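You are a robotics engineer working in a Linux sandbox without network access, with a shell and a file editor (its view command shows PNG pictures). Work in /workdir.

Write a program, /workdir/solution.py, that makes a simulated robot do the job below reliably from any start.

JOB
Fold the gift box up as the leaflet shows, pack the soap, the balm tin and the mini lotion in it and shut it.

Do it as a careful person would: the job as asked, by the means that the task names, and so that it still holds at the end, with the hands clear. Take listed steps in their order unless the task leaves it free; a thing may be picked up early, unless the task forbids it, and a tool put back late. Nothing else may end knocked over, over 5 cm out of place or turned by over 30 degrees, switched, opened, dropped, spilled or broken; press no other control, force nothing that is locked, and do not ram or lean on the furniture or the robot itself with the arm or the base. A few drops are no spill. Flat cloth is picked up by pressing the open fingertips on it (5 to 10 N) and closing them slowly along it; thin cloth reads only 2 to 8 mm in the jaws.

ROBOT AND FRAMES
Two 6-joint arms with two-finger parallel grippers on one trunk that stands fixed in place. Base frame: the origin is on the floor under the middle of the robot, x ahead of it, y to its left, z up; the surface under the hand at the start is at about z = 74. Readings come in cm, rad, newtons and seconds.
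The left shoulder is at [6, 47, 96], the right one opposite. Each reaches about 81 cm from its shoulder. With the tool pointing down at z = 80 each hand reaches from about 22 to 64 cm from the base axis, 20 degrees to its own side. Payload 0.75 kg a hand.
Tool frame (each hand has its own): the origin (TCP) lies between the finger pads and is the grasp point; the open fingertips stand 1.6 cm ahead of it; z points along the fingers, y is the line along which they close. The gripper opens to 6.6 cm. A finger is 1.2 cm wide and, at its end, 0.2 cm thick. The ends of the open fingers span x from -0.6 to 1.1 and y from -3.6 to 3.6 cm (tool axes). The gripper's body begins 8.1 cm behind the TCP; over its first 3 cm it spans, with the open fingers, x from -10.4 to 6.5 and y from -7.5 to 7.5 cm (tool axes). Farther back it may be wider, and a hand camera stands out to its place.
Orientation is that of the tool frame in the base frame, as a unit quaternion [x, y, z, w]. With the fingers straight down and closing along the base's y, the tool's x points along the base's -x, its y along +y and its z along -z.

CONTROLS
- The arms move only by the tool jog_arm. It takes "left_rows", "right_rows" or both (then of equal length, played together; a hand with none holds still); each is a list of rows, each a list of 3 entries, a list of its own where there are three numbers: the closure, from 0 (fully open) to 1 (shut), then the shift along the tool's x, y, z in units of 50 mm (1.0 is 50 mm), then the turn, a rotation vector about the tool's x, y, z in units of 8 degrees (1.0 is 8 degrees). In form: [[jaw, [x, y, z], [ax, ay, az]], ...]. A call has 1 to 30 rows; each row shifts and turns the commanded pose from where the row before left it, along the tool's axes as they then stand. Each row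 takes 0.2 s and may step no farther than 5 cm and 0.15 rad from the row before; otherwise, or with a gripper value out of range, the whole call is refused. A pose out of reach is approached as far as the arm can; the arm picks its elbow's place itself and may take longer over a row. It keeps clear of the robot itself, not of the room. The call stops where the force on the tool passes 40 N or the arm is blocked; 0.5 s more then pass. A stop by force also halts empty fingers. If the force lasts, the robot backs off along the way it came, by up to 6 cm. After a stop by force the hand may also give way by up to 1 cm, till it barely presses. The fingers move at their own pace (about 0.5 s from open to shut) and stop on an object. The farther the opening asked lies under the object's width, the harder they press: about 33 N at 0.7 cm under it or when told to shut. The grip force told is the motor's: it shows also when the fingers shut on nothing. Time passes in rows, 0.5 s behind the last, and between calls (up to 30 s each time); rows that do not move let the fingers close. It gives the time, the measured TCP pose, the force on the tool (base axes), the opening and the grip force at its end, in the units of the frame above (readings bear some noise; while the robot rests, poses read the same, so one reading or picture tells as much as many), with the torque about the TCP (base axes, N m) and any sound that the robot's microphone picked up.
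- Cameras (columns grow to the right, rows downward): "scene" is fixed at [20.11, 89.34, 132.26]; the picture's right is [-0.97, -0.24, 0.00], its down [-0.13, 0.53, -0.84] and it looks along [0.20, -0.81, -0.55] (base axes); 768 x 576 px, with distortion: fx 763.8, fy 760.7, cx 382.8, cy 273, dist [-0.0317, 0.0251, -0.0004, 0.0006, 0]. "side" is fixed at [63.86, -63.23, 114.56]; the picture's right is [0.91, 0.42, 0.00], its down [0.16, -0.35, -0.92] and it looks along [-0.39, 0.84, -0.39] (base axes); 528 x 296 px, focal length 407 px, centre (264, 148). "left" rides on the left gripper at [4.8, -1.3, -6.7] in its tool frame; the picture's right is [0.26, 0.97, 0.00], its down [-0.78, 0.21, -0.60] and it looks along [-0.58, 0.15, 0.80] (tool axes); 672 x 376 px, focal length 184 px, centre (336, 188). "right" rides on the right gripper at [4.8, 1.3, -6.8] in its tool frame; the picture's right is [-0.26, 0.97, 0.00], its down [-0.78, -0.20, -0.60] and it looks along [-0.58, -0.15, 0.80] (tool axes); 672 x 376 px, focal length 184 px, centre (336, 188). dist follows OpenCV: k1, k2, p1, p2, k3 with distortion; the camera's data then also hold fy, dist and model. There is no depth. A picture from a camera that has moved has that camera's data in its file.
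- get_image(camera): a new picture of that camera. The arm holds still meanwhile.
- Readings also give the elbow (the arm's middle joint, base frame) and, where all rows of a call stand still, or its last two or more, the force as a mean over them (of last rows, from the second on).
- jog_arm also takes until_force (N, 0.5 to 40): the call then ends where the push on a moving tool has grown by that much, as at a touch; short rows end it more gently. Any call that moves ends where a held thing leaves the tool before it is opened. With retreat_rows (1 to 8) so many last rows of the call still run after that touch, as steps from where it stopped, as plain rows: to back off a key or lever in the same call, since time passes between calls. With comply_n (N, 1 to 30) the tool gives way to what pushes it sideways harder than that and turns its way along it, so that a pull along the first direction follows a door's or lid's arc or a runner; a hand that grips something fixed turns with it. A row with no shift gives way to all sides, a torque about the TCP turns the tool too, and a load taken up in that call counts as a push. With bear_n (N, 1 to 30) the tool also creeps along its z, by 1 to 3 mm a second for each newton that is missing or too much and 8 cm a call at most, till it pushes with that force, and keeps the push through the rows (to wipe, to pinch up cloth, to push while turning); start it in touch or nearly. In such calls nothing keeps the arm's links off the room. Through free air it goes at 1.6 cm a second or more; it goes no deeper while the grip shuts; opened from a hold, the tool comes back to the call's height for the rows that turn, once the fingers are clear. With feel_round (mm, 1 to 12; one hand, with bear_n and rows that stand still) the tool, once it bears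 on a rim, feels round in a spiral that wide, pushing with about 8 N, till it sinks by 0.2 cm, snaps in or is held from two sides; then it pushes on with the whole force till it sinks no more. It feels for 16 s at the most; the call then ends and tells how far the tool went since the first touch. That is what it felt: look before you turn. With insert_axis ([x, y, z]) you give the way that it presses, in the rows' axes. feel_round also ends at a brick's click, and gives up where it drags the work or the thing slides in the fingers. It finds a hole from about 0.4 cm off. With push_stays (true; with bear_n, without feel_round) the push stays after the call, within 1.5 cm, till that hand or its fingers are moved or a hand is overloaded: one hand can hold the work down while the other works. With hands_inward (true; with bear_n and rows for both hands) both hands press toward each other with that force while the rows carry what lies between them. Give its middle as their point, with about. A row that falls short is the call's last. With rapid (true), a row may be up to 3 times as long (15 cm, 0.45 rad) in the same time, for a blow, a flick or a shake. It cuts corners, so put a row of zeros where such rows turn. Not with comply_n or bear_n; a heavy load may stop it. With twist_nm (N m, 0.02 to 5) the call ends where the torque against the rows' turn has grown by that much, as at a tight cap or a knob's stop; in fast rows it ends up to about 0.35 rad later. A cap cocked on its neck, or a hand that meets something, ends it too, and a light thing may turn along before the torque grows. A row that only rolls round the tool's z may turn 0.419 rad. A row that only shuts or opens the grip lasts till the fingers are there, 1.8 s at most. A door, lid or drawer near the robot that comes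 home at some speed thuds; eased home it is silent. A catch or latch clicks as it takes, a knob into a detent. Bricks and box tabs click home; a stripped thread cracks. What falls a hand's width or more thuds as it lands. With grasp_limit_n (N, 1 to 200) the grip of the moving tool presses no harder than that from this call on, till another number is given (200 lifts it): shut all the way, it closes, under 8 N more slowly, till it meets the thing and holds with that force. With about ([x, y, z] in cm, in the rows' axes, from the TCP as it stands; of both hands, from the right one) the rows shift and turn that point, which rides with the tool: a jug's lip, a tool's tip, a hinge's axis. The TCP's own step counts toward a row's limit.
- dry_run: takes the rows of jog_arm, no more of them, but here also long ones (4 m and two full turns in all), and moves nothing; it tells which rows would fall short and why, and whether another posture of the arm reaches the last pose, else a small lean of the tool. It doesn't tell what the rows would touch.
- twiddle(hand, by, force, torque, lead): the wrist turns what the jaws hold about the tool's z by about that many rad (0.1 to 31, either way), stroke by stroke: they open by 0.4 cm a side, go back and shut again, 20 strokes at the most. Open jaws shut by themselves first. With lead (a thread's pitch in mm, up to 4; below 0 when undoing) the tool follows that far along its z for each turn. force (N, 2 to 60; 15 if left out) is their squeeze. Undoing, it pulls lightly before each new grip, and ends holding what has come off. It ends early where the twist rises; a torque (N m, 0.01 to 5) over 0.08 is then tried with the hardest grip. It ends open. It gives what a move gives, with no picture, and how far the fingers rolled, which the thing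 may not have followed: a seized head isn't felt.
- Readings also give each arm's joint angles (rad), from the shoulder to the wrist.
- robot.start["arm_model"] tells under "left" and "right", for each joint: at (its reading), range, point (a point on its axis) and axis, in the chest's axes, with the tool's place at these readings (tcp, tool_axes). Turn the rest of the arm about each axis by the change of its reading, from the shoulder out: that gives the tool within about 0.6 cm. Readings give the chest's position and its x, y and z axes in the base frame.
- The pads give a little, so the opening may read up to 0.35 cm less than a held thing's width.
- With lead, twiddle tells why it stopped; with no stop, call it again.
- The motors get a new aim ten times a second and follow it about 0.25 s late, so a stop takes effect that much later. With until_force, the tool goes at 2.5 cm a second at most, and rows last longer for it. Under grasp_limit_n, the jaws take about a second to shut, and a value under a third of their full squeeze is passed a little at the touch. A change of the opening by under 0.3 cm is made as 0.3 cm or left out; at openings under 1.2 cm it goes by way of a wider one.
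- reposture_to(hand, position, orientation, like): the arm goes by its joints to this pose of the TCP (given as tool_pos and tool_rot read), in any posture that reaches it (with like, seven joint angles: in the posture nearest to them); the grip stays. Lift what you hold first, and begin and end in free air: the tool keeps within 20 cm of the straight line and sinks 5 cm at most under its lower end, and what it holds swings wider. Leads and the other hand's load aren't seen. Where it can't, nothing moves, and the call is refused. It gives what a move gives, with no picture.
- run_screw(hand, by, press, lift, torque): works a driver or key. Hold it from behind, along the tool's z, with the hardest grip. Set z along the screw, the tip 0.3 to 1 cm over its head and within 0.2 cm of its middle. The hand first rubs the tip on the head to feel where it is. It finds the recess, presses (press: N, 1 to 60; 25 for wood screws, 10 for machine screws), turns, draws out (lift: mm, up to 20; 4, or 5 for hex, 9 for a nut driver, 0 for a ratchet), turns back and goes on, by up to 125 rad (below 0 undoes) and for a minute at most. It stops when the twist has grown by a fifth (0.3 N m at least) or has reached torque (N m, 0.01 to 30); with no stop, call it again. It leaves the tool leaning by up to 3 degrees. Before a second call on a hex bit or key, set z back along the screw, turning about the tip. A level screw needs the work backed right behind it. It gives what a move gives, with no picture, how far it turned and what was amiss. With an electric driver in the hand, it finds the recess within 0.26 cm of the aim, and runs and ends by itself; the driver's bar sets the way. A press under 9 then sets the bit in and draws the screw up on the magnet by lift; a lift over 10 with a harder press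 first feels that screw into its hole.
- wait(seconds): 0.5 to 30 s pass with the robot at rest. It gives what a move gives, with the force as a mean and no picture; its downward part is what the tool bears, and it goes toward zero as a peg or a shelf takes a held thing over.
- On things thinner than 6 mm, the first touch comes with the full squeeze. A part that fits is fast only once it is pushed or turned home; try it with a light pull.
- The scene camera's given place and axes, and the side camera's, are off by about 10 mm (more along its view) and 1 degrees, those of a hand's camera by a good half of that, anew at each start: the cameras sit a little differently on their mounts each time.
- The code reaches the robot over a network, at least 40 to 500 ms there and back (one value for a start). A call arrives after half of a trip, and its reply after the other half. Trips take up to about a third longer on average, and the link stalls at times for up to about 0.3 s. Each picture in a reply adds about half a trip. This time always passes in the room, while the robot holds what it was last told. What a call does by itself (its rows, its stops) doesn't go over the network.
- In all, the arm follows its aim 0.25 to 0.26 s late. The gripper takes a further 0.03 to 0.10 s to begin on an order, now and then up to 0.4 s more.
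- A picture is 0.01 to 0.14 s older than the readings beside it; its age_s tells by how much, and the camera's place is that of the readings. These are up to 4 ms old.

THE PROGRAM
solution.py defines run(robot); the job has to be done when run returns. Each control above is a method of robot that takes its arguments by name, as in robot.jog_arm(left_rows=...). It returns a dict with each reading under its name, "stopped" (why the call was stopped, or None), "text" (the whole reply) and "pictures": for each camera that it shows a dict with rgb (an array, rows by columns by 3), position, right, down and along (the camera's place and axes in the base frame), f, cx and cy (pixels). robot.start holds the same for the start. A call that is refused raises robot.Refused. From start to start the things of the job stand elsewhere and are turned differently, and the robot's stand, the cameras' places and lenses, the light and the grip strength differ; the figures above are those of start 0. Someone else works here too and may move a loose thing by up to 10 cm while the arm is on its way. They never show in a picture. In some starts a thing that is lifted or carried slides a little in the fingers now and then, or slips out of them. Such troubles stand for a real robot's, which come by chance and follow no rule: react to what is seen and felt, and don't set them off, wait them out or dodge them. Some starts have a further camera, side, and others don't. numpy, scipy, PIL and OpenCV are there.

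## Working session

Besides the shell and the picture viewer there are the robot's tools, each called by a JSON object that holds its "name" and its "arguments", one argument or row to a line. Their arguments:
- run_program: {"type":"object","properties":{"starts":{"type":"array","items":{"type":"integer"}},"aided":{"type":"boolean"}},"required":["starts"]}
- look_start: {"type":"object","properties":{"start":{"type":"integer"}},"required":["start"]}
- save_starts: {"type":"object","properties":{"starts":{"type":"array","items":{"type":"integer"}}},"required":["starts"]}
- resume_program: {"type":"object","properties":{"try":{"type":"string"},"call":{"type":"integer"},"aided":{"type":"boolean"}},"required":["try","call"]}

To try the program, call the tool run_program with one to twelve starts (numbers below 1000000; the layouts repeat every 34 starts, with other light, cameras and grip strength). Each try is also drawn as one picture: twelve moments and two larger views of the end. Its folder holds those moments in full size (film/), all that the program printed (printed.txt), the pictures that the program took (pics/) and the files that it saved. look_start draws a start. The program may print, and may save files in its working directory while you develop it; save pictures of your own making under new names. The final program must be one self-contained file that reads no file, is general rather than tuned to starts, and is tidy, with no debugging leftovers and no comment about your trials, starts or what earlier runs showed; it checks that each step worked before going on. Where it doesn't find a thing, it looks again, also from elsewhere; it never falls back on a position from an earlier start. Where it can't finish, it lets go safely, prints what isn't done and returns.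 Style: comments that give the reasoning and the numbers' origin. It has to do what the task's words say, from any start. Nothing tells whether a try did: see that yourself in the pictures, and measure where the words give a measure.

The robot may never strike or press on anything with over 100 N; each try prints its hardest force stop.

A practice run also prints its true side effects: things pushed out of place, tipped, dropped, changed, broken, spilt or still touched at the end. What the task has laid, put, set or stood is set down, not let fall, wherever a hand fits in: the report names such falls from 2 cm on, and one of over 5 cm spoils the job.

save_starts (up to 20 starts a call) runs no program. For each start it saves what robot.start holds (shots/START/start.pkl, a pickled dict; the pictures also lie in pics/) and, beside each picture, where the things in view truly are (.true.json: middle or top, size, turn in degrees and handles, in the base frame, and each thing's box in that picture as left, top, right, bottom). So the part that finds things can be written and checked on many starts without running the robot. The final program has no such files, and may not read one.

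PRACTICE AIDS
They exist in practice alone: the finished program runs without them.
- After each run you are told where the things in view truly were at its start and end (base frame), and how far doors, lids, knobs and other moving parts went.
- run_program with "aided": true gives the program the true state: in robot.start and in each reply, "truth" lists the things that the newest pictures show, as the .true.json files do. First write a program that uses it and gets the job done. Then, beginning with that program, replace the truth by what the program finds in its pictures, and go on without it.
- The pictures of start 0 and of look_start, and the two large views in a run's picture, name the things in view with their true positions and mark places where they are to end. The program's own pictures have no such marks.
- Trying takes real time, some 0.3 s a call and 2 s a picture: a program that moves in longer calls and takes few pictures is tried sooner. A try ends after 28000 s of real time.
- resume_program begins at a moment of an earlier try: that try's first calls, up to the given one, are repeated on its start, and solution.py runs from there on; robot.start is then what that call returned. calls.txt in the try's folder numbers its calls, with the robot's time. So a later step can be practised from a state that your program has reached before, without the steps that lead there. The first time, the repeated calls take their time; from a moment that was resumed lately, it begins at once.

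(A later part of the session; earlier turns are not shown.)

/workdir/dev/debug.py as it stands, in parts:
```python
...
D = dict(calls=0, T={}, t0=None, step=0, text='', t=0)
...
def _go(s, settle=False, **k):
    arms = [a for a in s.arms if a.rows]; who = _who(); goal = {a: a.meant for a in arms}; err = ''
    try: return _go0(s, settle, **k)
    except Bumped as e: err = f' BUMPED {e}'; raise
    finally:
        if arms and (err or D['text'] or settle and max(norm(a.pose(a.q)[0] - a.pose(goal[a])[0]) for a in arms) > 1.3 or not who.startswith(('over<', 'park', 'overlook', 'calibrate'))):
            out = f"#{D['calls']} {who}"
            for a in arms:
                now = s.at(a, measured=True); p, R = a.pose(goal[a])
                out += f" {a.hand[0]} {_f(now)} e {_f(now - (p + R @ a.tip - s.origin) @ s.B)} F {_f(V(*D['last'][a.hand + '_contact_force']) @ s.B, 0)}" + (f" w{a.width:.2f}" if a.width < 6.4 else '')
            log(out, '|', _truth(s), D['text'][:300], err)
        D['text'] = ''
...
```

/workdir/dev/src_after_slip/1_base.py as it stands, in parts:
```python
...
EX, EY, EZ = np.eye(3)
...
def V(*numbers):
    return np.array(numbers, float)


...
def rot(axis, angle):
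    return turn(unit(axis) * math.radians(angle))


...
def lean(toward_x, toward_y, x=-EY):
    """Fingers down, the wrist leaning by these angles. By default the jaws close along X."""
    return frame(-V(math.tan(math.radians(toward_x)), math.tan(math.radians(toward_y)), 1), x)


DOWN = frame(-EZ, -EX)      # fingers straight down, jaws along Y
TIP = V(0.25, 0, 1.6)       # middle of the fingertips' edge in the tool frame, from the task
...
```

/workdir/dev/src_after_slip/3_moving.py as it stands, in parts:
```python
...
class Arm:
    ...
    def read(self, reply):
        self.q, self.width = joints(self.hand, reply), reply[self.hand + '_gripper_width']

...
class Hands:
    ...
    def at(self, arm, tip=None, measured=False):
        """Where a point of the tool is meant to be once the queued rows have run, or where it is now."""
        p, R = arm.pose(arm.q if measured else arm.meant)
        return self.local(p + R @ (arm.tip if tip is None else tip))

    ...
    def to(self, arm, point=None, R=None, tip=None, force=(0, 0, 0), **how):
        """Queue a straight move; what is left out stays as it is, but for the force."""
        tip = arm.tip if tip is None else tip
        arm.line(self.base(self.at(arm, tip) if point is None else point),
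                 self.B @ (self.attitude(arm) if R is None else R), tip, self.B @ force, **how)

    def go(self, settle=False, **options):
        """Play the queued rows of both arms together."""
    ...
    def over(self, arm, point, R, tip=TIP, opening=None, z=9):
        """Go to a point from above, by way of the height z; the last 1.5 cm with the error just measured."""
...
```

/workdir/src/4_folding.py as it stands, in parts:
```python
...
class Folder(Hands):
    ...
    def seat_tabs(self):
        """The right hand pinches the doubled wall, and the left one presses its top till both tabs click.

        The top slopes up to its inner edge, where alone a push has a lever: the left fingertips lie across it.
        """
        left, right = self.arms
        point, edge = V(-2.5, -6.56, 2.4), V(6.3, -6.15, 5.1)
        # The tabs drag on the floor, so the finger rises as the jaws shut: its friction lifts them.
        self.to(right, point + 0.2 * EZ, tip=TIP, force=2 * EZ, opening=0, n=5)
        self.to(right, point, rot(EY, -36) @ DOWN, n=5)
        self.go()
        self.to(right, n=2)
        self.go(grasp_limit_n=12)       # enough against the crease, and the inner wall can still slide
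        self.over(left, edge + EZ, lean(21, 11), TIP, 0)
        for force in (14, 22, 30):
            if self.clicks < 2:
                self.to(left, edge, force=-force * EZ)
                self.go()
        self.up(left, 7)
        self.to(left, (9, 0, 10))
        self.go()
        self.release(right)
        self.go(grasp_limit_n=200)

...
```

```bash
cd /workdir; for r in runs/081_start20[1-9] runs/071_start1*; do echo "## $r"; sed -n '/== .*roll_front/,/== .*raise_back/p' $r/log.txt | grep -E "roll_strip<|seat_tabs<" | head -6 | grep -v " l [89]\.\| l 10\.\| r -[56]" | sed -E 's/(fbe|nbe|fs|ns)=-?[0-9]+\?? //g; s/<act2//' | cut -c1-150; done
```

```text
## runs/081_start201
#193 roll_strip r -2.6,-5.0,1.8 e -0.1,-0.1,-0.1 F -3,2,2 w2.86 | -0.0,0.0,0.1 ffe=90 fw=89 iw=62 nfe=90 wt=97  
#194 seat_tabs r -2.5,-6.7,2.3 e -0.0,-0.2,-0.1 F -0,2,1 w0.84 | 0.1,-0.1,0.1 ffe=90 fw=90 iw=111 nfe=90 wt=69  
#195 seat_tabs r -2.5,-6.7,2.3 e 0.0,-0.2,-0.1 F 1,0,-3 w0.87 | 0.1,-0.1,0.1 ffe=90 fw=90 iw=111 nfe=90 wt=69  
#198 seat_tabs l 6.5,-6.4,5.1 e 0.2,-0.2,0.0 F 3,-1,18 w0.00 | 0.2,0.0,0.1 T1 ffe=90 fw=90 iw=109 nfe=90 wt=71  
#199 seat_tabs l 6.5,-6.3,5.0 e 0.2,-0.1,-0.1 F 2,-1,25 w0.00 | 0.2,0.0,0.1 T1 ffe=90 fw=90 iw=100 nfe=90 wt=80 heard: click, click 
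## runs/081_start202
#176 roll_strip r -2.9,-4.9,1.6 e -0.4,-0.0,-0.3 F -3,2,3 w2.83 | 0.2,-0.2,0.0 ffe=90 fw=89 iw=62 nfe=90 wt=97  
#177 seat_tabs r -2.9,-6.7,2.1 e -0.4,-0.1,-0.3 F 1,2,-1 w0.82 | 0.2,-0.3,0.0 ffe=90 fw=90 iw=111 nfe=90 wt=69  
#178 seat_tabs r -2.8,-6.7,2.1 e -0.3,-0.2,-0.3 F 1,3,-0 w0.86 | 0.2,-0.3,0.0 ffe=90 fw=90 iw=111 nfe=90 wt=69  
#181 seat_tabs l 6.3,-6.4,5.0 e -0.0,-0.2,-0.1 F -1,1,17 w0.00 | 0.3,-0.4,0.0 T1 ffe=90 fw=90 iw=108 nfe=90 wt=73  
#182 seat_tabs l 6.3,-6.4,4.9 e -0.0,-0.2,-0.2 F -2,2,23 w0.00 | 0.3,-0.4,0.0 T1 ffe=90 fw=90 iw=100 nfe=90 wt=80  
#183 seat_tabs l 6.3,-6.4,4.9 e -0.0,-0.2,-0.2 F -5,5,29 w0.00 | 0.3,-0.4,0.0 T1 ffe=90 fw=90 iw=100 nfe=90 wt=80 heard: click, click 
## runs/081_start203
#168 roll_strip r -2.9,-4.9,1.7 e -0.4,0.0,-0.1 F -4,2,4 w2.86 | 0.2,-0.1,-0.0 ffe=90 fw=89 iw=62 nfe=90 wt=97  
#169 seat_tabs r -2.8,-6.7,2.3 e -0.3,-0.1,-0.1 F 3,4,1 w0.82 | 0.2,-0.2,-0.0 ffe=90 fw=90 iw=111 nfe=90 wt=69  
#170 seat_tabs r -2.8,-6.7,2.3 e -0.3,-0.2,-0.1 F 4,3,-2 w0.86 | 0.2,-0.2,-0.0 ffe=90 fw=90 iw=111 nfe=90 wt=69  
#173 seat_tabs l 6.2,-6.3,5.1 e -0.1,-0.2,-0.0 F -4,5,17 w0.00 | 0.2,-0.3,-0.0 T1 ffe=90 fw=90 iw=104 nfe=90 wt=77  
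#174 seat_tabs l 6.1,-6.3,5.0 e -0.2,-0.2,-0.1 F 1,0,27 w0.00 | 0.2,-0.3,-0.0 T1 ffe=90 fw=90 iw=100 nfe=90 wt=81 heard: click, click 
## runs/081_start204
#277 roll_strip r -2.9,-4.8,1.8 e -0.4,0.1,-0.0 F -3,2,4 w2.81 | 0.0,-0.1,-0.4 ffe=90 fw=89 iw=62 nfe=90 wt=97  
#278 seat_tabs r -2.8,-6.5,2.4 e -0.3,0.0,0.0 F -0,2,2 w0.84 | 0.0,-0.2,-0.4 ffe=90 fw=90 iw=111 nfe=90 wt=70  
#279 seat_tabs r -2.8,-6.5,2.4 e -0.3,0.1,0.0 F 2,2,-0 w0.86 | 0.0,-0.2,-0.4 ffe=90 fw=90 iw=110 nfe=90 wt=70  
#282 seat_tabs l 6.3,-6.2,5.0 e -0.0,-0.0,-0.1 F 3,-1,16 w0.00 | 0.0,-0.1,-0.4 T1 ffe=90 fw=90 iw=100 nfe=90 wt=80 heard: click, click 
## runs/081_start205
#169 roll_strip r -2.8,-5.0,1.7 e -0.3,-0.1,-0.2 F -3,2,4 w2.86 | 0.2,-0.3,-0.3 ffe=90 fw=89 iw=61 nfe=90 wt=97  
#170 seat_tabs r -2.8,-6.7,2.3 e -0.3,-0.2,-0.1 F 2,3,1 w0.84 | 0.2,-0.5,0.7 ffe=90 fw=90 iw=108 nfe=90 wt=72  
#171 seat_tabs r -2.8,-6.7,2.2 e -0.3,-0.2,-0.2 F 2,3,-2 w0.86 | 0.2,-0.5,0.7 ffe=90 fw=90 iw=108 nfe=90 wt=72  
#174 seat_tabs l 6.2,-6.2,5.0 e -0.1,-0.0,-0.1 F -1,3,17 w0.00 | 0.2,-0.4,-0.3 T1 ffe=90 fw=90 iw=105 nfe=90 wt=75  
#175 seat_tabs l 6.2,-6.1,4.9 e -0.1,0.0,-0.2 F 1,-2,24 w0.00 | 0.2,-0.4,0.7 T1 ffe=90 fw=90 iw=99 nfe=90 wt=81 heard: click, click 
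## runs/081_start206
#209 roll_strip r -2.8,-5.0,2.0 e -0.3,-0.1,0.2 F -5,2,3 w2.89 | -0.0,-0.2,-0.5 ffe=90 fw=89 iw=63 nfe=90 wt=96  
#210 seat_tabs r -2.7,-6.7,2.6 e -0.2,-0.1,0.2 F 2,4,-0 w0.84 | 0.1,-0.3,0.5 ffe=90 fw=90 iw=111 nfe=90 wt=69  
#211 seat_tabs r -2.7,-6.7,2.5 e -0.2,-0.1,0.1 F 1,4,-2 w0.87 | 0.1,-0.3,0.5 ffe=90 fw=90 iw=111 nfe=90 wt=69  
#214 seat_tabs l 6.3,-6.3,5.1 e 0.0,-0.1,-0.0 F -2,3,17 w0.00 | 0.2,-0.2,0.5 T1 ffe=90 fw=90 iw=102 nfe=90 wt=78  
#215 seat_tabs l 6.3,-6.3,5.1 e 0.0,-0.2,0.0 F -1,1,25 w0.00 | 0.2,-0.2,0.5 T1 ffe=90 fw=90 iw=99 nfe=90 wt=81 heard: click, click 
## runs/081_start207
#168 roll_strip r -3.1,-5.0,1.9 e -0.6,-0.1,0.1 F -5,-1,5 w2.80 | 0.2,-0.3,0.3 ffe=90 fw=89 iw=62 nfe=90 wt=97  
#169 seat_tabs r -3.0,-6.6,2.5 e -0.5,-0.0,0.1 F 1,4,-1 w1.25 | 0.2,-0.4,1.3 ffe=91 fw=90 iw=100 nfe=90 wt=72  
#170 seat_tabs r -3.0,-6.6,2.4 e -0.5,-0.1,0.0 F 1,2,-0 w1.23 | 0.2,-0.4,1.3 ffe=91 fw=90 iw=102 nfe=90 wt=71  
#173 seat_tabs l 6.3,-6.3,5.2 e -0.0,-0.2,0.1 F -0,1,19 w0.00 | 0.3,-0.2,0.3 T1 ffe=90 fw=90 iw=107 nfe=90 wt=70  
#174 seat_tabs l 6.3,-6.4,5.2 e -0.0,-0.2,0.1 F -5,6,25 w0.00 | 0.3,-0.2,0.3 T1 ffe=90 fw=90 iw=107 nfe=90 wt=70  
#175 seat_tabs l 6.3,-6.4,5.2 e 0.0,-0.2,0.1 F 1,-1,35 w0.00 | 0.3,-0.2,1.3 T1 ffe=90 fw=90 iw=107 nfe=90 wt=70  
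## runs/081_start208
#159 roll_strip r -2.9,-5.0,1.7 e -0.4,-0.0,-0.2 F -4,-0,4 w2.83 | 0.2,-0.2,0.6 ffe=90 fw=89 iw=62 nfe=90 wt=97  
#160 seat_tabs r -2.7,-6.8,2.1 e -0.2,-0.2,-0.3 F -0,2,-0 w0.84 | 0.3,-0.3,0.6 ffe=90 fw=90 iw=109 nfe=90 wt=72  
#161 seat_tabs r -2.7,-6.8,2.1 e -0.2,-0.2,-0.3 F 0,1,-2 w0.87 | 0.3,-0.3,0.6 ffe=90 fw=90 iw=109 nfe=90 wt=72  
#164 seat_tabs l 6.3,-6.1,5.0 e -0.0,0.0,-0.1 F -1,1,15 w0.00 | 0.2,0.0,0.6 T1 ffe=90 fw=90 iw=106 nfe=90 wt=74  
#165 seat_tabs l 6.3,-6.1,5.0 e -0.0,0.0,-0.1 F 0,2,24 w0.00 | 0.2,0.0,0.6 T2 ffe=90 fw=90 iw=100 nfe=90 wt=81 heard: click, click 
## runs/081_start209
#159 roll_strip r -2.8,-4.8,1.9 e -0.3,0.1,0.1 F -4,2,4 w2.78 | 0.1,0.0,0.5 ffe=90 fw=89 iw=62 nfe=90 wt=97  
#160 seat_tabs r -2.7,-6.7,2.4 e -0.2,-0.1,-0.0 F 2,4,-1 w0.83 | 0.1,-0.1,0.5 ffe=90 fw=90 iw=109 nfe=90 wt=71  
#161 seat_tabs r -2.7,-6.7,2.4 e -0.2,-0.1,-0.0 F 4,4,-1 w0.86 | 0.1,-0.1,0.5 ffe=90 fw=90 iw=109 nfe=90 wt=71  
#164 seat_tabs l 6.0,-6.3,5.0 e -0.3,-0.1,-0.1 F 2,-2,19 w0.00 | 0.1,-0.1,0.5 T1 ffe=90 fw=90 iw=105 nfe=90 wt=75  
#165 seat_tabs l 5.9,-6.2,4.9 e -0.4,-0.1,-0.2 F -6,5,25 w0.00 | 0.1,-0.1,0.5 T1 ffe=90 fw=90 iw=99 nfe=90 wt=82 heard: click, click 
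## runs/071_start138
#159 roll_strip r -2.9,-4.9,1.7 e -0.4,0.1,-0.1 F -3,4,3 w2.88 | -0.0,-0.2,-0.7 ffe=90 fw=89 iw=62 nfe=90 wt=97  
#160 seat_tabs r -2.9,-6.7,2.3 e -0.4,-0.1,-0.1 F 2,4,1 w0.84 | -0.0,-0.3,-0.7 ffe=90 fw=90 iw=109 nfe=90 wt=71  
#161 seat_tabs r -3.0,-6.7,2.2 e -0.5,-0.1,-0.2 F 3,4,-3 w0.86 | -0.0,-0.3,-0.7 ffe=90 fw=90 iw=109 nfe=90 wt=71  
#164 seat_tabs l 6.4,-6.3,5.1 e 0.1,-0.2,-0.0 F 0,1,16 w0.00 | -0.0,-0.3,-0.7 T1 ffe=90 fw=90 iw=103 nfe=90 wt=77  
#165 seat_tabs l 6.3,-6.3,5.0 e 0.0,-0.1,-0.1 F -1,1,24 w0.00 | -0.0,-0.3,-0.7 T1 ffe=90 fw=90 iw=99 nfe=90 wt=81 heard: click, click 
## runs/071_start141
#279 roll_strip r -2.6,-5.0,2.0 e -0.1,-0.1,0.2 F -3,4,3 w2.84 | 0.0,0.0,-0.1 ffe=90 fw=89 iw=62 nfe=90 wt=97  
#280 seat_tabs r -2.6,-6.8,2.7 e -0.1,-0.2,0.3 F 1,3,3 w0.83 | 0.1,-0.2,0.9 ffe=90 fw=90 iw=108 nfe=90 wt=72  
#281 seat_tabs r -2.6,-6.7,2.6 e -0.1,-0.2,0.2 F 1,2,1 w0.86 | 0.1,-0.1,0.9 ffe=90 fw=90 iw=108 nfe=90 wt=72  
#284 seat_tabs l 6.0,-6.2,5.1 e -0.3,-0.1,-0.0 F -3,4,17 w0.00 | 0.2,-0.1,-0.1 T2 ffe=90 fw=90 iw=105 nfe=90 wt=75  
#285 seat_tabs l 6.1,-6.2,4.9 e -0.2,-0.0,-0.2 F -4,4,24 w0.00 | 0.2,-0.1,-0.1 T2 ffe=90 fw=90 iw=100 nfe=90 wt=81 heard: click, click 
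## runs/071_start143
#185 roll_strip r -3.0,-5.0,1.8 e -0.5,-0.0,-0.1 F -4,1,4 w2.84 | 0.1,0.0,-0.4 ffe=90 fw=89 iw=62 nfe=90 wt=97  
#186 seat_tabs r -2.9,-6.8,2.2 e -0.4,-0.2,-0.2 F 3,3,-0 w0.84 | 0.2,-0.1,0.6 ffe=90 fw=90 iw=110 nfe=90 wt=70  
#187 seat_tabs r -3.0,-6.7,2.2 e -0.5,-0.2,-0.2 F 2,2,-4 w0.86 | 0.2,-0.1,-0.4 ffe=90 fw=90 iw=110 nfe=90 wt=70  
#190 seat_tabs l 6.2,-6.0,4.8 e -0.1,0.1,-0.3 F -4,5,15 w0.00 | 0.2,-0.1,-0.4 T1 ffe=90 fw=90 iw=106 nfe=90 wt=75  
#191 seat_tabs l 6.1,-6.1,4.7 e -0.2,0.0,-0.4 F -2,5,22 w0.00 | 0.2,-0.1,-0.4 T1 ffe=90 fw=90 iw=100 nfe=90 wt=81 heard: click, click 
## runs/071_start144
#176 roll_strip r -2.8,-5.0,1.8 e -0.3,-0.1,-0.0 F -5,-0,5 w2.83 | 0.1,-0.1,0.4 ffe=90 fw=89 iw=62 nfe=90 wt=97  
#177 seat_tabs r -2.6,-6.8,2.2 e -0.1,-0.2,-0.2 F 2,4,-1 w0.83 | 0.1,-0.2,0.4 ffe=90 fw=90 iw=110 nfe=90 wt=70  
#178 seat_tabs r -2.6,-6.8,2.2 e -0.1,-0.3,-0.2 F 1,3,-3 w0.83 | 0.1,-0.2,0.4 ffe=90 fw=90 iw=110 nfe=90 wt=70  
#181 seat_tabs l 6.4,-6.1,5.1 e 0.1,0.1,0.0 F -3,3,18 w0.00 | 0.2,-0.2,0.4 T1 ffe=90 fw=90 iw=109 nfe=90 wt=71  
#182 seat_tabs l 6.3,-6.1,5.0 e -0.0,0.0,-0.1 F -4,7,25 w0.00 | 0.3,-0.2,0.4 T1 ffe=90 fw=90 iw=108 nfe=90 wt=72  
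#183 seat_tabs l 6.4,-6.1,4.9 e 0.1,0.0,-0.2 F 0,3,33 w0.00 | 0.3,-0.2,0.4 T2 ffe=90 fw=90 iw=100 nfe=90 wt=81 heard: click, click 
## runs/071_start145
#175 roll_strip r -2.7,-5.0,1.9 e -0.2,-0.0,0.0 F -2,5,4 w2.86 | 0.1,-0.2,0.2 ffe=90 fw=89 iw=62 nfe=90 wt=97  
#176 seat_tabs r -2.6,-6.5,2.1 e -0.1,0.1,-0.3 F -1,-2,2 w2.16 | 0.2,-0.5,0.2 ffe=90 fw=89 iw=65 nfe=90 wt=94 stopped in row 2 (left hand): the force 
#197 roll_strip r -2.6,-3.8,3.8 e -0.1,1.1,1.9 F -8,-1,16 w3.92 | 0.1,-0.1,-0.6 ffe=89 fw=88 iw=124 nfe=102  
#198 seat_tabs r -2.6,-5.6,4.0 e -0.1,1.0,1.6 F -1,3,7 w2.75 | 0.1,-0.1,-0.6 ffe=94 fw=91 iw=125 nfe=101  
#199 seat_tabs r -2.6,-5.7,4.0 e -0.1,0.9,1.6 F -0,2,8 w2.75 | 0.1,-0.1,-0.6 ffe=90 fw=90 iw=118 nfe=101 wt=9  
#202 seat_tabs l 6.2,-6.0,5.4 e -0.1,0.1,0.3 F 0,2,18 w0.00 | 0.1,-0.2,-0.6 ffe=93 fw=91 iw=108 nfe=98 wt=28  
## runs/071_start146
#159 roll_strip r -2.4,-5.2,2.1 e 0.1,-0.2,0.2 F -4,2,3 w2.86 | 0.2,-0.2,0.6 ffe=90 fw=89 iw=62 nfe=90 wt=97  
#160 seat_tabs r -2.2,-7.0,2.5 e 0.3,-0.4,0.1 F 1,4,0 w0.84 | 0.3,-0.4,0.6 ffe=90 fw=90 iw=111 nfe=90 wt=70  
#161 seat_tabs r -2.3,-6.9,2.5 e 0.2,-0.4,0.1 F 3,3,-1 w0.84 | 0.3,-0.4,0.6 ffe=90 fw=90 iw=111 nfe=90 wt=70  
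#164 seat_tabs l 6.1,-6.0,4.9 e -0.2,0.1,-0.2 F -2,4,18 w0.00 | 0.3,-0.3,0.6 T1 ffe=90 fw=90 iw=109 nfe=90 wt=71  
#165 seat_tabs l 6.1,-6.0,4.8 e -0.2,0.1,-0.3 F -1,3,26 w0.00 | 0.3,-0.3,-0.4 T1 ffe=90 fw=90 iw=100 nfe=90 wt=81 heard: click, click 
## runs/071_start147
#178 roll_strip r -3.1,-5.0,1.5 e -0.6,-0.1,-0.3 F -4,1,3 w2.80 | 0.2,-0.2,0.4 ffe=90 fw=89 iw=62 nfe=90 wt=97  
#179 seat_tabs r -2.9,-6.8,2.0 e -0.4,-0.3,-0.4 F -0,1,-0 w0.84 | 0.3,-0.2,0.4 ffe=90 fw=90 iw=111 nfe=90 wt=69  
#180 seat_tabs r -2.9,-6.8,2.0 e -0.4,-0.3,-0.4 F 1,0,-0 w0.86 | 0.3,-0.2,0.4 ffe=90 fw=90 iw=111 nfe=90 wt=69  
#183 seat_tabs l 6.2,-6.2,5.0 e -0.1,-0.1,-0.1 F -4,7,18 w0.00 | 0.2,0.0,0.4 T2 ffe=90 fw=90 iw=105 nfe=90 wt=75  
#184 seat_tabs l 6.3,-6.3,5.0 e -0.0,-0.1,-0.1 F 1,1,26 w0.00 | 0.3,-0.1,0.4 T2 ffe=90 fw=90 iw=100 nfe=90 wt=81 heard: click, click 
## runs/071_start149
#237 roll_strip r -2.6,-5.0,1.8 e -0.1,-0.1,-0.0 F -4,2,5 w2.92 | 0.2,-0.1,0.4 ffe=90 fw=89 iw=62 nfe=90 wt=97  
#238 seat_tabs r -2.7,-6.7,2.4 e -0.2,-0.2,0.0 F -0,2,1 w0.85 | 0.2,-0.3,0.4 ffe=90 fw=90 iw=108 nfe=90 wt=72  
#239 seat_tabs r -2.7,-6.8,2.4 e -0.2,-0.2,0.0 F -1,-1,-2 w0.87 | 0.2,-0.3,0.4 ffe=90 fw=90 iw=108 nfe=90 wt=72  
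#242 seat_tabs l 6.3,-6.2,5.0 e 0.0,-0.1,-0.1 F -2,2,14 w0.00 | 0.1,-0.2,0.4 ffe=90 fw=90 iw=102 nfe=90 wt=78  
#243 seat_tabs l 6.3,-6.2,4.9 e -0.0,-0.0,-0.2 F -2,2,22 w0.00 | 0.2,-0.2,0.4 T1 ffe=90 fw=90 iw=100 nfe=90 wt=81 heard: click, click 
## runs/071_start150
#162 roll_strip r -2.9,-4.9,1.7 e -0.4,0.0,-0.2 F -4,1,4 w2.81 | -0.0,-0.0,0.4 ffe=90 fw=89 iw=62 nfe=90 wt=97  
#163 seat_tabs r -2.7,-6.7,2.2 e -0.2,-0.1,-0.2 F -0,2,-0 w0.81 | -0.0,-0.1,1.4 ffe=90 fw=90 iw=111 nfe=90 wt=69  
#164 seat_tabs r -2.7,-6.8,2.1 e -0.2,-0.2,-0.3 F 1,2,-2 w0.85 | 0.1,-0.1,1.4 ffe=90 fw=90 iw=111 nfe=90 wt=69  
#167 seat_tabs l 6.0,-6.5,5.2 e -0.3,-0.3,0.1 F 1,-1,18 w0.00 | 0.1,0.1,1.4 T1 ffe=90 fw=90 iw=102 nfe=90 wt=78  
#168 seat_tabs l 6.1,-6.4,5.2 e -0.2,-0.2,0.1 F -2,1,24 w0.00 | 0.1,0.1,1.4 T1 ffe=90 fw=90 iw=100 nfe=90 wt=80 heard: click, click 
```

```bash
cd /workdir; ls runs/081_start207/pics | tail -22 | tr '\n' ' '; ls runs/081_start207/film
```

```text
209_left.json 209_left.png 216_scene.json 216_scene.png 217_left.json 217_left.png 225_scene.json 225_scene.png 226_left.json 226_left.png 241_scene.json 241_scene.png 242_left.json 242_left.png 260_scene.json 260_scene.png 261_left.json 261_left.png 277_scene.json 277_scene.png 278_left.json 278_left.png 00_0s.png
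01_35s.png
02_63s.png
03_88s.png
04_116s.png
05_202s.png
06_244s.png
07_315s.png
08_412s.png
09_469s.png
10_509s.png
11_549s.png
```

```bash
cd /workdir; sed -n '/def explain/,/^def /p' src/2_vision.py | head -90; grep -n "def folded" -A12 src/2_vision.py; grep -n "def moved" -A16 src/2_vision.py; grep -n "def put" -A8 src/2_vision.py; grep -n "def box" -A8 src/2_vision.py; sed -n 1,3p runs/081_start207/calls.txt | cut -c1-300
```

```text
    def explain(self, cams, doubts, wide):
        """Fit the model to all pictures, with the doubtful creases looked for over their spans.

        Rough rounds come first: a crease is judged well only once the box itself is in place.
        """
        x, P = self.x.copy(), self.P.copy()
        for rough, sought in ((True, {}), (True, doubts), (False, doubts)):
            self.P, fitted = P.copy(), False
            for crease, (low, high) in sought.items():
                self.sweep(cams, crease, np.arange(low, high + 1, 4.0))
            for cam in cams:
                fitted |= self.fit(cam, self.WIDE[1:] if wide and not fitted else self.NEAR, rough)
            wide &= not fitted
        if not fitted:
            self.x, self.P = x, P
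        return fitted

    def find_box(self, cam, span, swing):
        """Slide and turn the card's outline over the red on the table, this far from where it is thought to be."""
        step, middle = 0.5, V(*self.box()[0][:2], TABLE + CARD)
        tone, cells = top_view(cam, cam['tone'], middle, span + 30, step)
        votes = is_red(tone).astype(np.float32) - is_backdrop(tone)
        x, best = self.x.copy(), (0.4, None, None)      # 0.4: the least share of the outline that has to show
        for yaw in self.yaw + np.arange(-swing, swing, 3):
            x[self.BOX + 5] = math.radians(yaw)
            shape = np.zeros((161, 161), np.uint8)
            for corners in slabs(self.poses(x)):
                rays = corners - cam['p']
                shadow = cam['p'] + rays * (middle[2] - cam['p'][2]) / rays[:, 2:]
                fill(shape, (shadow - middle)[:, :2] / step + 80)
            kernel = (2.0 * shape - cv2.dilate(shape, np.ones((7, 7)))) / shape.sum()
            score = cv2.filter2D(votes, -1, kernel, borderType=cv2.BORDER_CONSTANT)
            score[np.abs(cells - middle).max(-1) > span] = 0
            if score.max() > best[0]:
                best = score.max(), cells.reshape(-1, 3)[score.argmax()], yaw
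        if best[1] is not None:
            self.put(*best[1:])
            self.moved(3, 6)
        return best[1] is not None


# ------------------------------------------------------------------------------------------- seeing the goods
# Per thing: length, width and height, and a drawing of its top as layers (from, to, width, colour) along its
# length. A layer without width is a disc.

GOODS = {
    'soap': ((7.5, 4.8, 2.2), [(-3.65, 3.65, 4.6, (178, 142, 150)), (-2.75, 2.75, 3.35, (207, 199, 175))]),
    'tin': ((4.9, 4.9, 2.0), [(0, 2.35, 0, (150, 152, 135)), (0, 1.87, 0, (58, 86, 65))]),
    'lotion': ((10.1, 3.8, 2.2), [(-4.95, 3, 3.6, (195, 120, 62)), (3, 5, 3.4, (214, 202, 177)),
                                  (-3.85, 2.3, 2.7, (216, 206, 182)), (-0.8, 0, 1.4, (217, 168, 120))])}
SYMMETRY = {'lotion': 360, 'tin': 1, 'soap': 180}       # degrees after which the top looks the same


def tints(rgb):
188:    def folded(self, crease, angle, spread):
189-        self.x[self.FOLD + CREASES.index(crease)] = angle
190-        self.doubt(self.FOLD + CREASES.index(crease), [spread])
191-
192-    def put(self, origin, yaw, tilt=0):
193-        self.x[self.BOX:self.FOLD] = *origin, *np.radians([tilt * cosd(yaw), tilt * sind(yaw), yaw])
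194-
195-    def moved(self, cm, degrees, held=False):
196-        """A box in a pinch may stand 3 mm and 2 degrees off what is meant; a free one lies flat."""
197-        if not held:
198-            self.put((*self.box()[0][:2], TABLE), self.yaw)
199-        self.doubt(self.BOX, (cm, cm, *((0.25, 0.03, 0.03) if held else (0.02, 0.001, 0.001)), math.radians(degrees)))
200-
195:    def moved(self, cm, degrees, held=False):
196-        """A box in a pinch may stand 3 mm and 2 degrees off what is meant; a free one lies flat."""
197-        if not held:
198-            self.put((*self.box()[0][:2], TABLE), self.yaw)
199-        self.doubt(self.BOX, (cm, cm, *((0.25, 0.03, 0.03) if held else (0.02, 0.001, 0.001)), math.radians(degrees)))
200-
201-    def corrected(self, cam, x):
202-        """The camera where x puts it, and how its place and turn depend on x."""
203-        name = cam['name']
204-        i = self.AT[name]
205-        A = np.zeros((6, len(x)))
206-        A[:, self.OWN:] = np.eye(6)
207-        if name == 'scene':
208-            p, R = cam['told'][0] + x[i:i + 3], turn(x[i + 3:i + 6]) @ cam['told'][1]
209-            A[:, i:i + 6] = np.eye(6)
210-        else:
211-            tcp, tool, J = forward(name, cam['told'] + x[i:i + 6])
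192:    def put(self, origin, yaw, tilt=0):
193-        self.x[self.BOX:self.FOLD] = *origin, *np.radians([tilt * cosd(yaw), tilt * sind(yaw), yaw])
194-
195-    def moved(self, cm, degrees, held=False):
196-        """A box in a pinch may stand 3 mm and 2 degrees off what is meant; a free one lies flat."""
197-        if not held:
198-            self.put((*self.box()[0][:2], TABLE), self.yaw)
199-        self.doubt(self.BOX, (cm, cm, *((0.25, 0.03, 0.03) if held else (0.02, 0.001, 0.001)), math.radians(degrees)))
200-
168:    def box(self, x=None):
169-        """The box frame's origin and axes."""
170-        b = (self.x if x is None else x)[self.BOX:self.FOLD]
171-        return b[:3].copy(), turn((b[3], b[4], 0)) @ turn(EZ * b[5])
172-
173-    @property
174-    def yaw(self):
175-        return math.degrees(self.x[self.BOX + 5])
176-
1 1.7 s jog_arm
2 3.5 s jog_arm
3 3.7 s get_image
```

```bash
cd /workdir; sed -n '1,300p' src/2_vision.py
```

```text
# -------------------------------------------------------------------------------------------- seeing the card

def camera(picture):
    """A picture with its camera's place p, its axes R, and the colour measures that tell card from the rest."""
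    u, _, v = np.linalg.svd(np.column_stack([picture['right'], picture['down'], picture['along']]))
    r, g, b = np.moveaxis(picture['rgb'].astype(np.float32), -1, 0)
    # The card's redness is 0.3 or more in any light; table, board and cut edges stay under 0.15.
    return dict(picture, p=V(*picture['position']), R=u @ v, tone=np.dstack([r - g, (r - g) / (r + g + b + 12), g]))


def project(cam, points):
    d = (points - cam['p']) @ cam['R']
    z = np.maximum(d[..., 2], 0.3)
    x, y = d[..., 0] / z, d[..., 1] / z
    if 'dist' in cam:
        k1, k2, p1, p2, k3 = cam['dist']
        r = np.minimum(x * x + y * y, 1)
        g = 1 + k1 * r + k2 * r**2 + k3 * r**3
        x, y = x * g + 2 * p1 * x * y + p2 * (r + 2 * x * x), y * g + p1 * (r + 2 * y * y) + 2 * p2 * x * y
    return np.stack([cam['cx'] + cam['f'] * x, cam['cy'] + cam.get('fy', cam['f']) * y], -1)


def top_view(cam, image, centre, span, step):
    """The image as seen from straight above on the level plane through centre, and each cell's place."""
    ticks = np.arange(-int(span / step), int(span / step) + 1) * step
    x, y = np.meshgrid(ticks, ticks)
    cells = centre + np.dstack([x, y, 0 * x])
    return cv2.remap(image, project(cam, cells).astype(np.float32), None, cv2.INTER_LINEAR), cells


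def is_red(tone):
    return tone[..., 1] > 0.2


def is_backdrop(tone):
    """Neither card nor the robot, which is dark and may hide card."""
    return (tone[..., 1] < 0.12) & (tone[..., 2] > 45)


def is_table(tone):
    return (tone[..., 1] < -0.015) & (tone[..., 2] > 45)


def fill(mask, corners):
    cv2.fillConvexPoly(mask, cv2.convexHull((corners.clip(-8e3, 8e3) * 4).astype(np.int32)), 1, shift=2)


def silhouette(cam, poses):
    mask = np.zeros(cam['rgb'].shape[:2], np.uint8)
    for corners in slabs(poses):
        if ((corners - cam['p']) @ cam['R'][:, 2]).min() < 1:       # keep what lies before the lens
            corners = np.linspace(corners, np.roll(corners, -1, 0), 12).reshape(-1, 3)
            corners = corners[(corners - cam['p']) @ cam['R'][:, 2] > 1]
        if len(corners) > 2:
            fill(mask, project(cam, corners))
    return mask


def unhidden(cam, poses, points):
    """Which points have no card before them; the last 0.4 cm are their own panel."""
    clear = np.ones(len(points), bool)
    for k, (R, t) in enumerate(poses.values()):
        eye = (cam['p'] - t) @ R
        rays = (points - cam['p']) @ R
        share = -eye[2] / (rays[:, 2] + 1e-9)
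        before = (share > 0) & ((1 - share) * np.linalg.norm(rays, axis=1) > 0.4)
        clear &= ~(before & within(k, eye + rays * share[:, None]))
    return clear


def expected_edges(cam, poses, clearance):
    """The rim points that should show: as the border of the red, or as a brown cut edge with red on both sides.

    Gives their indices, places, pixels, the outward normals in the picture, and which are of the second kind.
    """
    Rs, shifts = (V(*part)[OWNER] for part in zip(*poses.values()))
    rim, along, outward = (np.einsum('nij,nj->ni', Rs, v) for v in (RIM, ALONG, OUTWARD))
    points = rim + shifts
    uv = project(cam, points)
    normal = (project(cam, points + 0.05 * along) - uv)[:, ::-1] * (1, -1)
    normal /= np.linalg.norm(normal, axis=1, keepdims=True) + 1e-9

    def across(shift):
        return ((project(cam, points + shift) - uv) * normal).sum(1)

    normal *= np.sign(across(0.05 * outward))[:, None]
    face, to_eye = Rs[:, :, 2] * CARD / 2, cam['p'] - points
    half_width = across(face)
    mask = silhouette(cam, poses)
    size = np.array(mask.shape[::-1])

    def covered(pixels):
        at = np.rint(uv + normal * (np.abs(half_width) + abs(pixels))[:, None] * np.sign(pixels)).astype(int)
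        return mask[tuple(at.clip(0, size - 1).T[::-1])] > 0

    in_view = (-to_eye @ cam['R'][:, 2] > 3) & (uv > 5).all(1) & (uv < size - 6).all(1)
    border = in_view & ~(covered(2.2) | covered(4) | covered(max(4, clearance)))
    line = (in_view & IS_CUT & ((outward * to_eye).sum(1) > 0) & (np.abs(half_width) > 0.45)
            & covered(3) & covered(-3) & unhidden(cam, poses, points))
    # At a cut edge the red ends with the face that is in sight, at a crease with the outer one.
    side = np.where(IS_CUT, np.sign((face * to_eye).sum(1)), np.sign(half_width)) * border
    i = np.flatnonzero(border | line)
    points = (points + face * side[:, None])[i]
    return i, points, project(cam, points), normal[i], line[i]


def across_edges(cam, uv, normal, steps):
    """The picture's tone at these steps along each normal."""
    at = (uv[:, None] + steps[None, :, None] * normal[:, None]).astype(np.float32)
    return cv2.remap(cam['tone'], at, None, cv2.INTER_LINEAR, borderMode=cv2.BORDER_REPLICATE)


def find_edges(cam, uv, normal, line, reach):
    """Search the picture along each normal: how many pixels off the edge truly lies, and whether it was found."""
    steps = np.arange(-reach - 3, reach + 4.0)
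    tone = across_edges(cam, uv, normal, steps)
    excess, red = tone[..., 0], tone[..., 1]
    step = (excess[:, 2:-4] - excess[:, 4:-2]) / 6 * (
        is_red(tone[:, :-6]) & is_backdrop(tone[:, 6:]) & (red[:, 5:-1] < 0.14))
    dip = (np.minimum(red[:, :-6], red[:, 6:]) - red[:, 3:-3]) / 0.07 * (is_red(tone[:, :-6]) & is_red(tone[:, 6:]))
    strength = np.where(line[:, None], dip, step) * np.exp(-0.5 * (steps[3:-3] / reach) ** 2)
    best, row = strength.argmax(1), np.arange(len(uv))[:, None]
    window = best[:, None] + np.arange(7)
    excess, red = excess[row, window], red[row, window]
    fall = np.maximum(excess[:, :-1] - excess[:, 1:], 0)
    depth = np.maximum(red[:, [0, 6]].min(1, keepdims=True) - red, 0)
    fine = np.where(line, depth @ np.arange(-3, 4) / (depth.sum(1) + 1e-6),
                    fall @ np.arange(-2.5, 3) / (fall.sum(1) + 1e-6))
    return steps[best + 3] + fine, strength.max(1) > 1


def evidence(cam, poses):
    """How many of the expected edge points the picture bears out, and how many it belies with even red or table."""
    _, _, uv, normal, line = expected_edges(cam, poses, 3)
    if not len(uv):
        return 0, 0
    found, tone = find_edges(cam, uv, normal, line, 3)[1], across_edges(cam, uv, normal, np.arange(-3, 4.0))
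    return found.sum(), (~found & (is_red(tone).all(1) | is_table(tone).all(1))).sum()


class World:
    """A Kalman estimate of all that the pictures tell, as one vector x with covariance P.

    Per arm: 6 joint offsets, a shift, and 6 errors of the camera's mount. Then the scene camera's 6 errors, the
    box (place, tilt, heading), the angles of the 14 creases, and 6 errors of the present picture alone.
    """
    AT = {'left': 0, 'right': 15, 'scene': 30}
    BOX, FOLD, OWN = 36, 42, 56
    NEAR, WIDE = (14, 9, 6, 4, 3, 2), (50, 36, 24, 16, 10, 6, 4, 3, 2)      # pixels searched, round by round

    def __init__(self, start):
        self.mount = {}
        for hand in SHOULDER:
            cam = camera(start['pictures'][hand])
            p, R, _ = forward(hand, joints(hand, start))
            self.mount[hand] = (cam['p'] - p) @ R, R.T @ cam['R']
        self.forget()

    def forget(self):
        # Spreads as the task gives them: a hand is 2 to 6 degrees off, the scene camera 1 cm and 1 degree, a
        # hand's camera half of that.
        arm = np.r_[np.radians([1.5, 1.2, 1.5, 3.5, 2, 2.5]), 0.25, 0.25, 0.4, [0.45] * 3, [0.009] * 3]
        spread = np.r_[arm, arm, [1.2] * 3, [0.015] * 3, 3, 3, 0.02, 0.001, 0.001, 0.1, [0.1] * 14, [1] * 6]
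        self.x, self.P = np.zeros(len(spread)), np.diag(spread**2)
        self.put((42, 10, TABLE), 0)        # the middle of the reach, where the search begins
        self.calibrating = True

    def box(self, x=None):
        """The box frame's origin and axes."""
        b = (self.x if x is None else x)[self.BOX:self.FOLD]
        return b[:3].copy(), turn((b[3], b[4], 0)) @ turn(EZ * b[5])

    @property
    def yaw(self):
        return math.degrees(self.x[self.BOX + 5])

    def poses(self, x):
        return fold_up(*self.box(x), x[self.FOLD:self.OWN])

    def angle(self, crease):
        return self.x[self.FOLD + CREASES.index(crease)]

    def doubt(self, first, spreads):
        for i, spread in enumerate(spreads, first):
            self.P[i, :] = self.P[:, i] = 0
            self.P[i, i] = spread**2

    def folded(self, crease, angle, spread):
        self.x[self.FOLD + CREASES.index(crease)] = angle
        self.doubt(self.FOLD + CREASES.index(crease), [spread])

    def put(self, origin, yaw, tilt=0):
        self.x[self.BOX:self.FOLD] = *origin, *np.radians([tilt * cosd(yaw), tilt * sind(yaw), yaw])

    def moved(self, cm, degrees, held=False):
        """A box in a pinch may stand 3 mm and 2 degrees off what is meant; a free one lies flat."""
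        if not held:
            self.put((*self.box()[0][:2], TABLE), self.yaw)
        self.doubt(self.BOX, (cm, cm, *((0.25, 0.03, 0.03) if held else (0.02, 0.001, 0.001)), math.radians(degrees)))

    def corrected(self, cam, x):
        """The camera where x puts it, and how its place and turn depend on x."""
        name = cam['name']
        i = self.AT[name]
        A = np.zeros((6, len(x)))
        A[:, self.OWN:] = np.eye(6)
        if name == 'scene':
            p, R = cam['told'][0] + x[i:i + 3], turn(x[i + 3:i + 6]) @ cam['told'][1]
            A[:, i:i + 6] = np.eye(6)
        else:
            tcp, tool, J = forward(name, cam['told'] + x[i:i + 6])
            offset, axes = self.mount[name]
            lever = tool @ (offset + x[i + 9:i + 12])
            p, R = tcp + x[i + 6:i + 9] + lever, tool @ turn(x[i + 12:i + 15]) @ axes
            J[:3] += np.cross(J[3:].T, lever).T
            A[:, i:i + 6], A[:3, i + 6:i + 9], A[:3, i + 9:i + 12], A[3:, i + 12:i + 15] = J, np.eye(3), tool, tool
        return dict(cam, p=p + x[self.OWN:self.OWN + 3], R=turn(x[self.OWN + 3:]) @ R), A

    def view(self, name, reply):
        cam = camera(reply['pictures'][name])
        told = cam['p'], cam['R']
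        if name != 'scene':         # a hand camera's place stands for the joint readings of that moment
            offset, axes = self.mount[name]
            tool = cam['R'] @ axes.T
            told = inverse(name, cam['p'] - tool @ offset, tool)
        self.x[self.OWN:] = 0
        return self.corrected(dict(cam, name=name, told=told), self.x)[0]

    def fit(self, cam, reaches=NEAR, rough=False):
        """Pull the model's edges onto the picture's. Nothing is changed unless they then agree."""
        self.x[self.OWN:] = 0
        self.doubt(self.OWN, np.repeat([0.07, 0.002], 3) * (0.3 if cam['name'] == 'scene' else 1))
        free = np.arange(0 if self.calibrating else self.BOX, len(self.x))
        prior, x = np.linalg.inv(self.P[np.ix_(free, free)]), self.x.copy()
        for reach in reaches:
            cam, A = self.corrected(cam, x)
            poses = self.poses(x)
            i, points, uv, normal, line = expected_edges(cam, poses, 0.6 * reach)
            if len(i) < 20:
                return False
            off, found = find_edges(cam, uv, normal, line, reach)
            found &= ~line | (reach < 10)       # thin lines are too alike for a wide search
            if found.sum() < 20:
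                return False
            i, points, uv, normal, off = (a[found] for a in (i, points, uv, normal, off))
            slope = np.stack([((project(cam, points + 0.01 * e) - uv) * normal).sum(1) / 0.01 for e in np.eye(3)], 1)
            J = -np.c_[slope, np.cross(points - cam['p'], slope)] @ A
            J[:, self.BOX:self.FOLD] = np.c_[slope, np.cross(points - self.box(x)[0], slope)]
            for k, crease in enumerate(CREASES):
                (R, t), (_, point, axis, _) = poses[crease], PANELS[crease]
                J[:, self.FOLD + k] = MOVES_WITH[i, k] * np.radians(np.cross(points - t - R @ point, slope) @ R @ axis)
            J, step, noise = J[:, free], np.zeros(len(free)), max(0.5, reach / 4)
            for _ in range(5):                  # least squares, with outliers weighted down
                weight = 1 / (1 + ((off - J @ step) / (1.5 * noise)) ** 2) / (2 * noise) ** 2
                H = J.T @ (J * weight[:, None]) + prior
                step = np.linalg.solve(H, J.T @ (weight * off) - prior @ (x - self.x)[free])
            x[free] += step
        agree = np.abs(off - J @ step) < 1
        borne_out, belied = evidence(self.corrected(cam, x)[0], self.poses(x))
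        least_share, most_belied = (0.45, 0.7) if rough else (0.6, 0.35)
        if agree.sum() < 40 or agree.mean() < least_share or belied > most_belied * borne_out:
            return False
        self.x = x
        self.P[np.ix_(free, free)] = np.linalg.inv(H)
        return True

    def misfit(self, cam, x):
        """A point for each edge point that is belied, and for each 0.5 square cm of red or table out of place.

        Those borne out count for less, since one edge of the picture may bear out several of the model.
        """
        poses, tone = self.poses(x), cam['tone']
        wrong = np.where(silhouette(cam, poses), is_table(tone), is_red(tone) & (tone[..., 0] > 12)).sum()
        borne_out, belied = evidence(cam, poses)
        return belied - 0.3 * borne_out + wrong * (norm(self.box()[0] - cam['p']) / cam['f']) ** 2 / 0.5

    def sweep(self, cams, crease, angles):
        """Set a crease whose angle is unknown to the one that explains the pictures best."""
        k, x = self.FOLD + CREASES.index(crease), self.x.copy()
        costs = [sum(self.misfit(cam, x) for cam in cams) + 0.05 * abs(x[k] - self.x[k]) for x[k] in angles]
        self.folded(crease, angles[int(np.argmin(costs))], 4)

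    def explain(self, cams, doubts, wide):
        """Fit the model to all pictures, with the doubtful creases looked for over their spans.

        Rough rounds come first: a crease is judged well only once the box itself is in place.
        """
        x, P = self.x.copy(), self.P.copy()
        for rough, sought in ((True, {}), (True, doubts), (False, doubts)):
            self.P, fitted = P.copy(), False
            for crease, (low, high) in sought.items():
                self.sweep(cams, crease, np.arange(low, high + 1, 4.0))
            for cam in cams:
                fitted |= self.fit(cam, self.WIDE[1:] if wide and not fitted else self.NEAR, rough)
            wide &= not fitted
        if not fitted:
            self.x, self.P = x, P
        return fitted

    def find_box(self, cam, span, swing):
```

```bash
cd /workdir; python3 - <<'E'
p='src/4_folding.py'; s=open(p).read()
old=s[s.index("        point, edge = V(-2.5, -6.56, 2.4), V(6.3, -6.15, 5.1)"):s.index("        self.to(right, n=2)\n        self.go(grasp_limit_n=12)")]
new='''        point, R = V(-2.5, -6.56, 2.4), rot(EY, -36) @ DOWN
        self.to(left, force=0.6 * self.B.T @ left.force, n=2)       # the box has to yield to the jaws
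        for lower in (0, 0.6, 1):       # where the jaws don't get shut, a lower grip has the longer lever
            if lower:
                self.to(right, opening=2.2, n=2)
                self.to(right, point - (lower + 0.5) * EZ, n=3)
            # The tabs drag on the floor, so the finger rises as the jaws shut: its friction lifts them.
            self.to(right, point + (0.2 - lower) * EZ, tip=TIP, force=2 * EZ, opening=0, n=5)
            self.to(right, point - lower * EZ, R, n=5)
            self.go()
            if right.width < 1:
                break
'''
s=s.replace(old,new)
s=s.replace("""        self.over(left, edge + EZ, lean(21, 11), TIP, 0)
        for force in (14, 22, 30):""","""        edge = V(6.3, self.at(right, measured=True)[1] + 0.5, 5.1)
        self.over(left, edge + EZ, lean(21, 11), TIP, 0)
        for force in (14, 22, 30):""")
open(p,'w').write(s)
p='dev/debug.py'; s=open(p).read()
s=s.replace("""(f" w{a.width:.2f}" if a.width < 6.4 else '')""","""(f" w{a.width:.2f}" if a.width < 6.4 else '') + (f" g{D['last'][a.hand + '_grip_force']:.0f}" if 0.5 < a.width < 1.5 else '')""")
open(p,'w').write(s)
E
dev/mk runs/081_start207/w161.pkl stop=raise_back
```

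```text
(no output)
```

{"name": "resume_program", "arguments": {
  "try": "081_start207",
  "call": 161,
  "aided": true
}}

```text
start 207: the program ran to its end; ended at 417 s after 19 calls; force stops 0; side effects: none; picture: runs/084_start207/film.png
truly, at the start (base frame, cm): gift box middle [48.3, 24.7, 74.1], turned -3.0 degrees; soap middle [43.9, -4.1, 75.9], turned 8.0 degrees; gift box inside top [48.3, 24.9, 74.3], turned -3.0 degrees; balm tin middle [45.3, -12.8, 75.8], turned -8.0 degrees; mini lotion middle [44.6, -21.7, 75.9], turned 87.0 degrees; gift box left front ear middle [36.8, 15.7, 74.1], turned to -0.0 degrees (shut 90.0, open 0.0); gift box left side middle [37.2, 25.2, 74.1], turned to 0.0 degrees (shut 90.0, open 0.0); gift box front wall middle [47.8, 15.4, 74.1], turned to -0.0 degrees (shut 90.0, open 0.0); gift box wall top middle [47.7, 12.6, 74.1], turned to -0.0 degrees (shut 90.0, open 0.0); gift box inner wall middle [47.6, 10.0, 74.1], turned to 0.0 degrees (shut 90.0, open 0.0); parts board middle [44.3, -12.9, 74.4], turned 2.0 degrees; gift box left back ear middle [37.7, 34.5, 74.1], turned to 0.0 degrees (shut 90.0, open 0.0); gift box back wall middle [48.7, 34.0, 74.1], turned to -0.0 degrees (shut 90.0, open 0.0); gift box right front ear middle [58.9, 14.7, 74.1], turned to -0.0 degrees (shut 90.0, open 0.0); gift box right side middle [59.3, 24.2, 74.1], turned to 0.0 degrees (shut 90.0, open 0.0); gift box left lid wing middle [39.2, 43.6, 74.1], turned to 0.0 degrees (shut 90.0, open 0.0)
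truly, at the end (base frame, cm): gift box middle [38.9, 13.1, 74.2], turned 13.0 degrees; soap middle [43.9, -4.1, 75.9], turned 8.0 degrees; gift box inside top [38.9, 13.2, 74.3], turned 13.0 degrees; balm tin middle [45.3, -12.8, 75.8], turned -8.0 degrees; mini lotion middle [44.6, -21.7, 75.9], turned 87.0 degrees; gift box left front ear middle [34.8, 5.3, 76.6], turned to 89.6 degrees (shut 90.0, open 0.0); gift box wall top middle [40.4, 6.6, 79.0], turned to 80.0 degrees (shut 90.0, open 0.0); gift box left side middle [30.5, 11.1, 76.6], turned to 88.8 degrees (shut 90.0, open 0.0); gift box inner wall middle [40.3, 7.0, 76.7], turned to 99.0 degrees (shut 90.0, open 0.0); gift box front wall middle [40.5, 6.3, 76.6], turned to 89.5 degrees (shut 90.0, open 0.0); gift box right front ear middle [46.0, 7.9, 76.6], turned to 89.6 degrees (shut 90.0, open 0.0); gift box left back ear middle [31.6, 18.3, 76.6], turned to 87.3 degrees (shut 90.0, open 0.0); gift box right side middle [47.4, 15.0, 76.6], turned to 88.8 degrees (shut 90.0, open 0.0); gift box back wall middle [36.9, 22.2, 74.2], turned to -0.1 degrees (shut 90.0, open 0.0); gift box right back ear middle [43.3, 21.0, 76.6], turned to 86.3 degrees (shut 90.0, open 0.0); parts board middle [44.3, -12.9, 74.4], turned 2.0 degrees
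truly, parts that move: gift box left front ear turns from 90 (shut) to 0 (open) degrees: -0 at the start, -18.7 to 149.3 on the way, 89.6 at the end; gift box left side turns from 90 (shut) to 0 (open) degrees: 0 at the start, 0 to 142.7 on the way, 88.8 at the end; gift box front wall turns from 90 (shut) to 0 (open) degrees: -0 at the start, -3.5 to 90.2 on the way, 89.5 at the end; gift box wall top turns from 90 (shut) to 0 (open) degrees: -0 at the start, -0.2 to 97.7 on the way, 80 at the end; gift box inner wall turns from 90 (shut) to 0 (open) degrees: 0 at the start, 0 to 108 on the way, 99 at the end; gift box left back ear turns from 90 (shut) to 0 (open) degrees: 0 at the start, -18.7 to 151 on the way, 87.3 at the end; gift box back wall turns from 90 (shut) to 0 (open) degrees: -0 at the start, -1.4 to 0.4 on the way, -0.1 at the end; gift box right front ear turns from 90 (shut) to 0 (open) degrees: -0 at the start, -10.4 to 150.1 on the way, 89.6 at the end
finished
```

```bash
cd /workdir; W=200 dev/ls $(dev/L)
```

```text
== #161 t=368 roll_front
-- #161 t=368 try: the front wall does not lock
#164 hold<roll_strip l -0.5,4.5,0.2 e 0.0,0.2,-0.1 F -4,7,25 w0.00 | 0.2,-0.2,0.3 fw=27  
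#168 roll_strip<act2 r -3.3,-5.0,1.8 e -0.8,-0.1,-0.1 F -4,1,3 w2.82 | 0.2,-0.3,0.3 iw=62 wt=97  
#169 seat_tabs<act2 l -0.5,4.2,0.2 e 0.0,-0.1,-0.1 F 0,2,12 w0.00 r -3.0,-6.8,2.3 e -0.5,-0.2,-0.1 F 1,1,0 w1.18 g20 | 0.4,-0.5,1.3 iw=103 wt=70  
#170 seat_tabs<act2 r -2.9,-6.7,2.0 e -0.4,-0.2,0.2 F -2,-5,5 w1.26 g14 | 0.4,-0.5,1.3 wt=71  
#171 seat_tabs<act2 r -2.9,-6.9,1.7 e -0.4,-0.3,0.3 F -5,-8,6 w0.85 g21 | 0.4,-0.5,1.3 iw=108 wt=72  
#172 seat_tabs<act2 r -2.9,-6.9,1.6 e -0.4,-0.3,0.2 F -5,-8,6 w0.88 g12 | 0.4,-0.5,1.3 iw=108 wt=72  
#175 seat_tabs<act2 l 6.1,-6.5,5.1 e -0.2,-0.1,0.0 F -3,4,17 w0.00 | 0.5,-0.3,1.3 T2 heard: click, click 
#176 seat_tabs<act2 l 9.9,0.1,10.2 e 0.9,0.1,0.2 F 6,-5,-1 w0.00 | 0.6,-0.3,0.3 T1  
#177 seat_tabs<act2 r -6.0,-6.3,8.9 e -0.6,0.2,-0.1 F 1,1,-2 w2.61 | 0.5,-0.2,0.3  
#180 LOOK SLSLSL at 38.8,12.6,12.5  | -0.0,-0.1,0.5 wt=80
FINISHED t=416 -0.0,-0.1,0.5 wt=80
```

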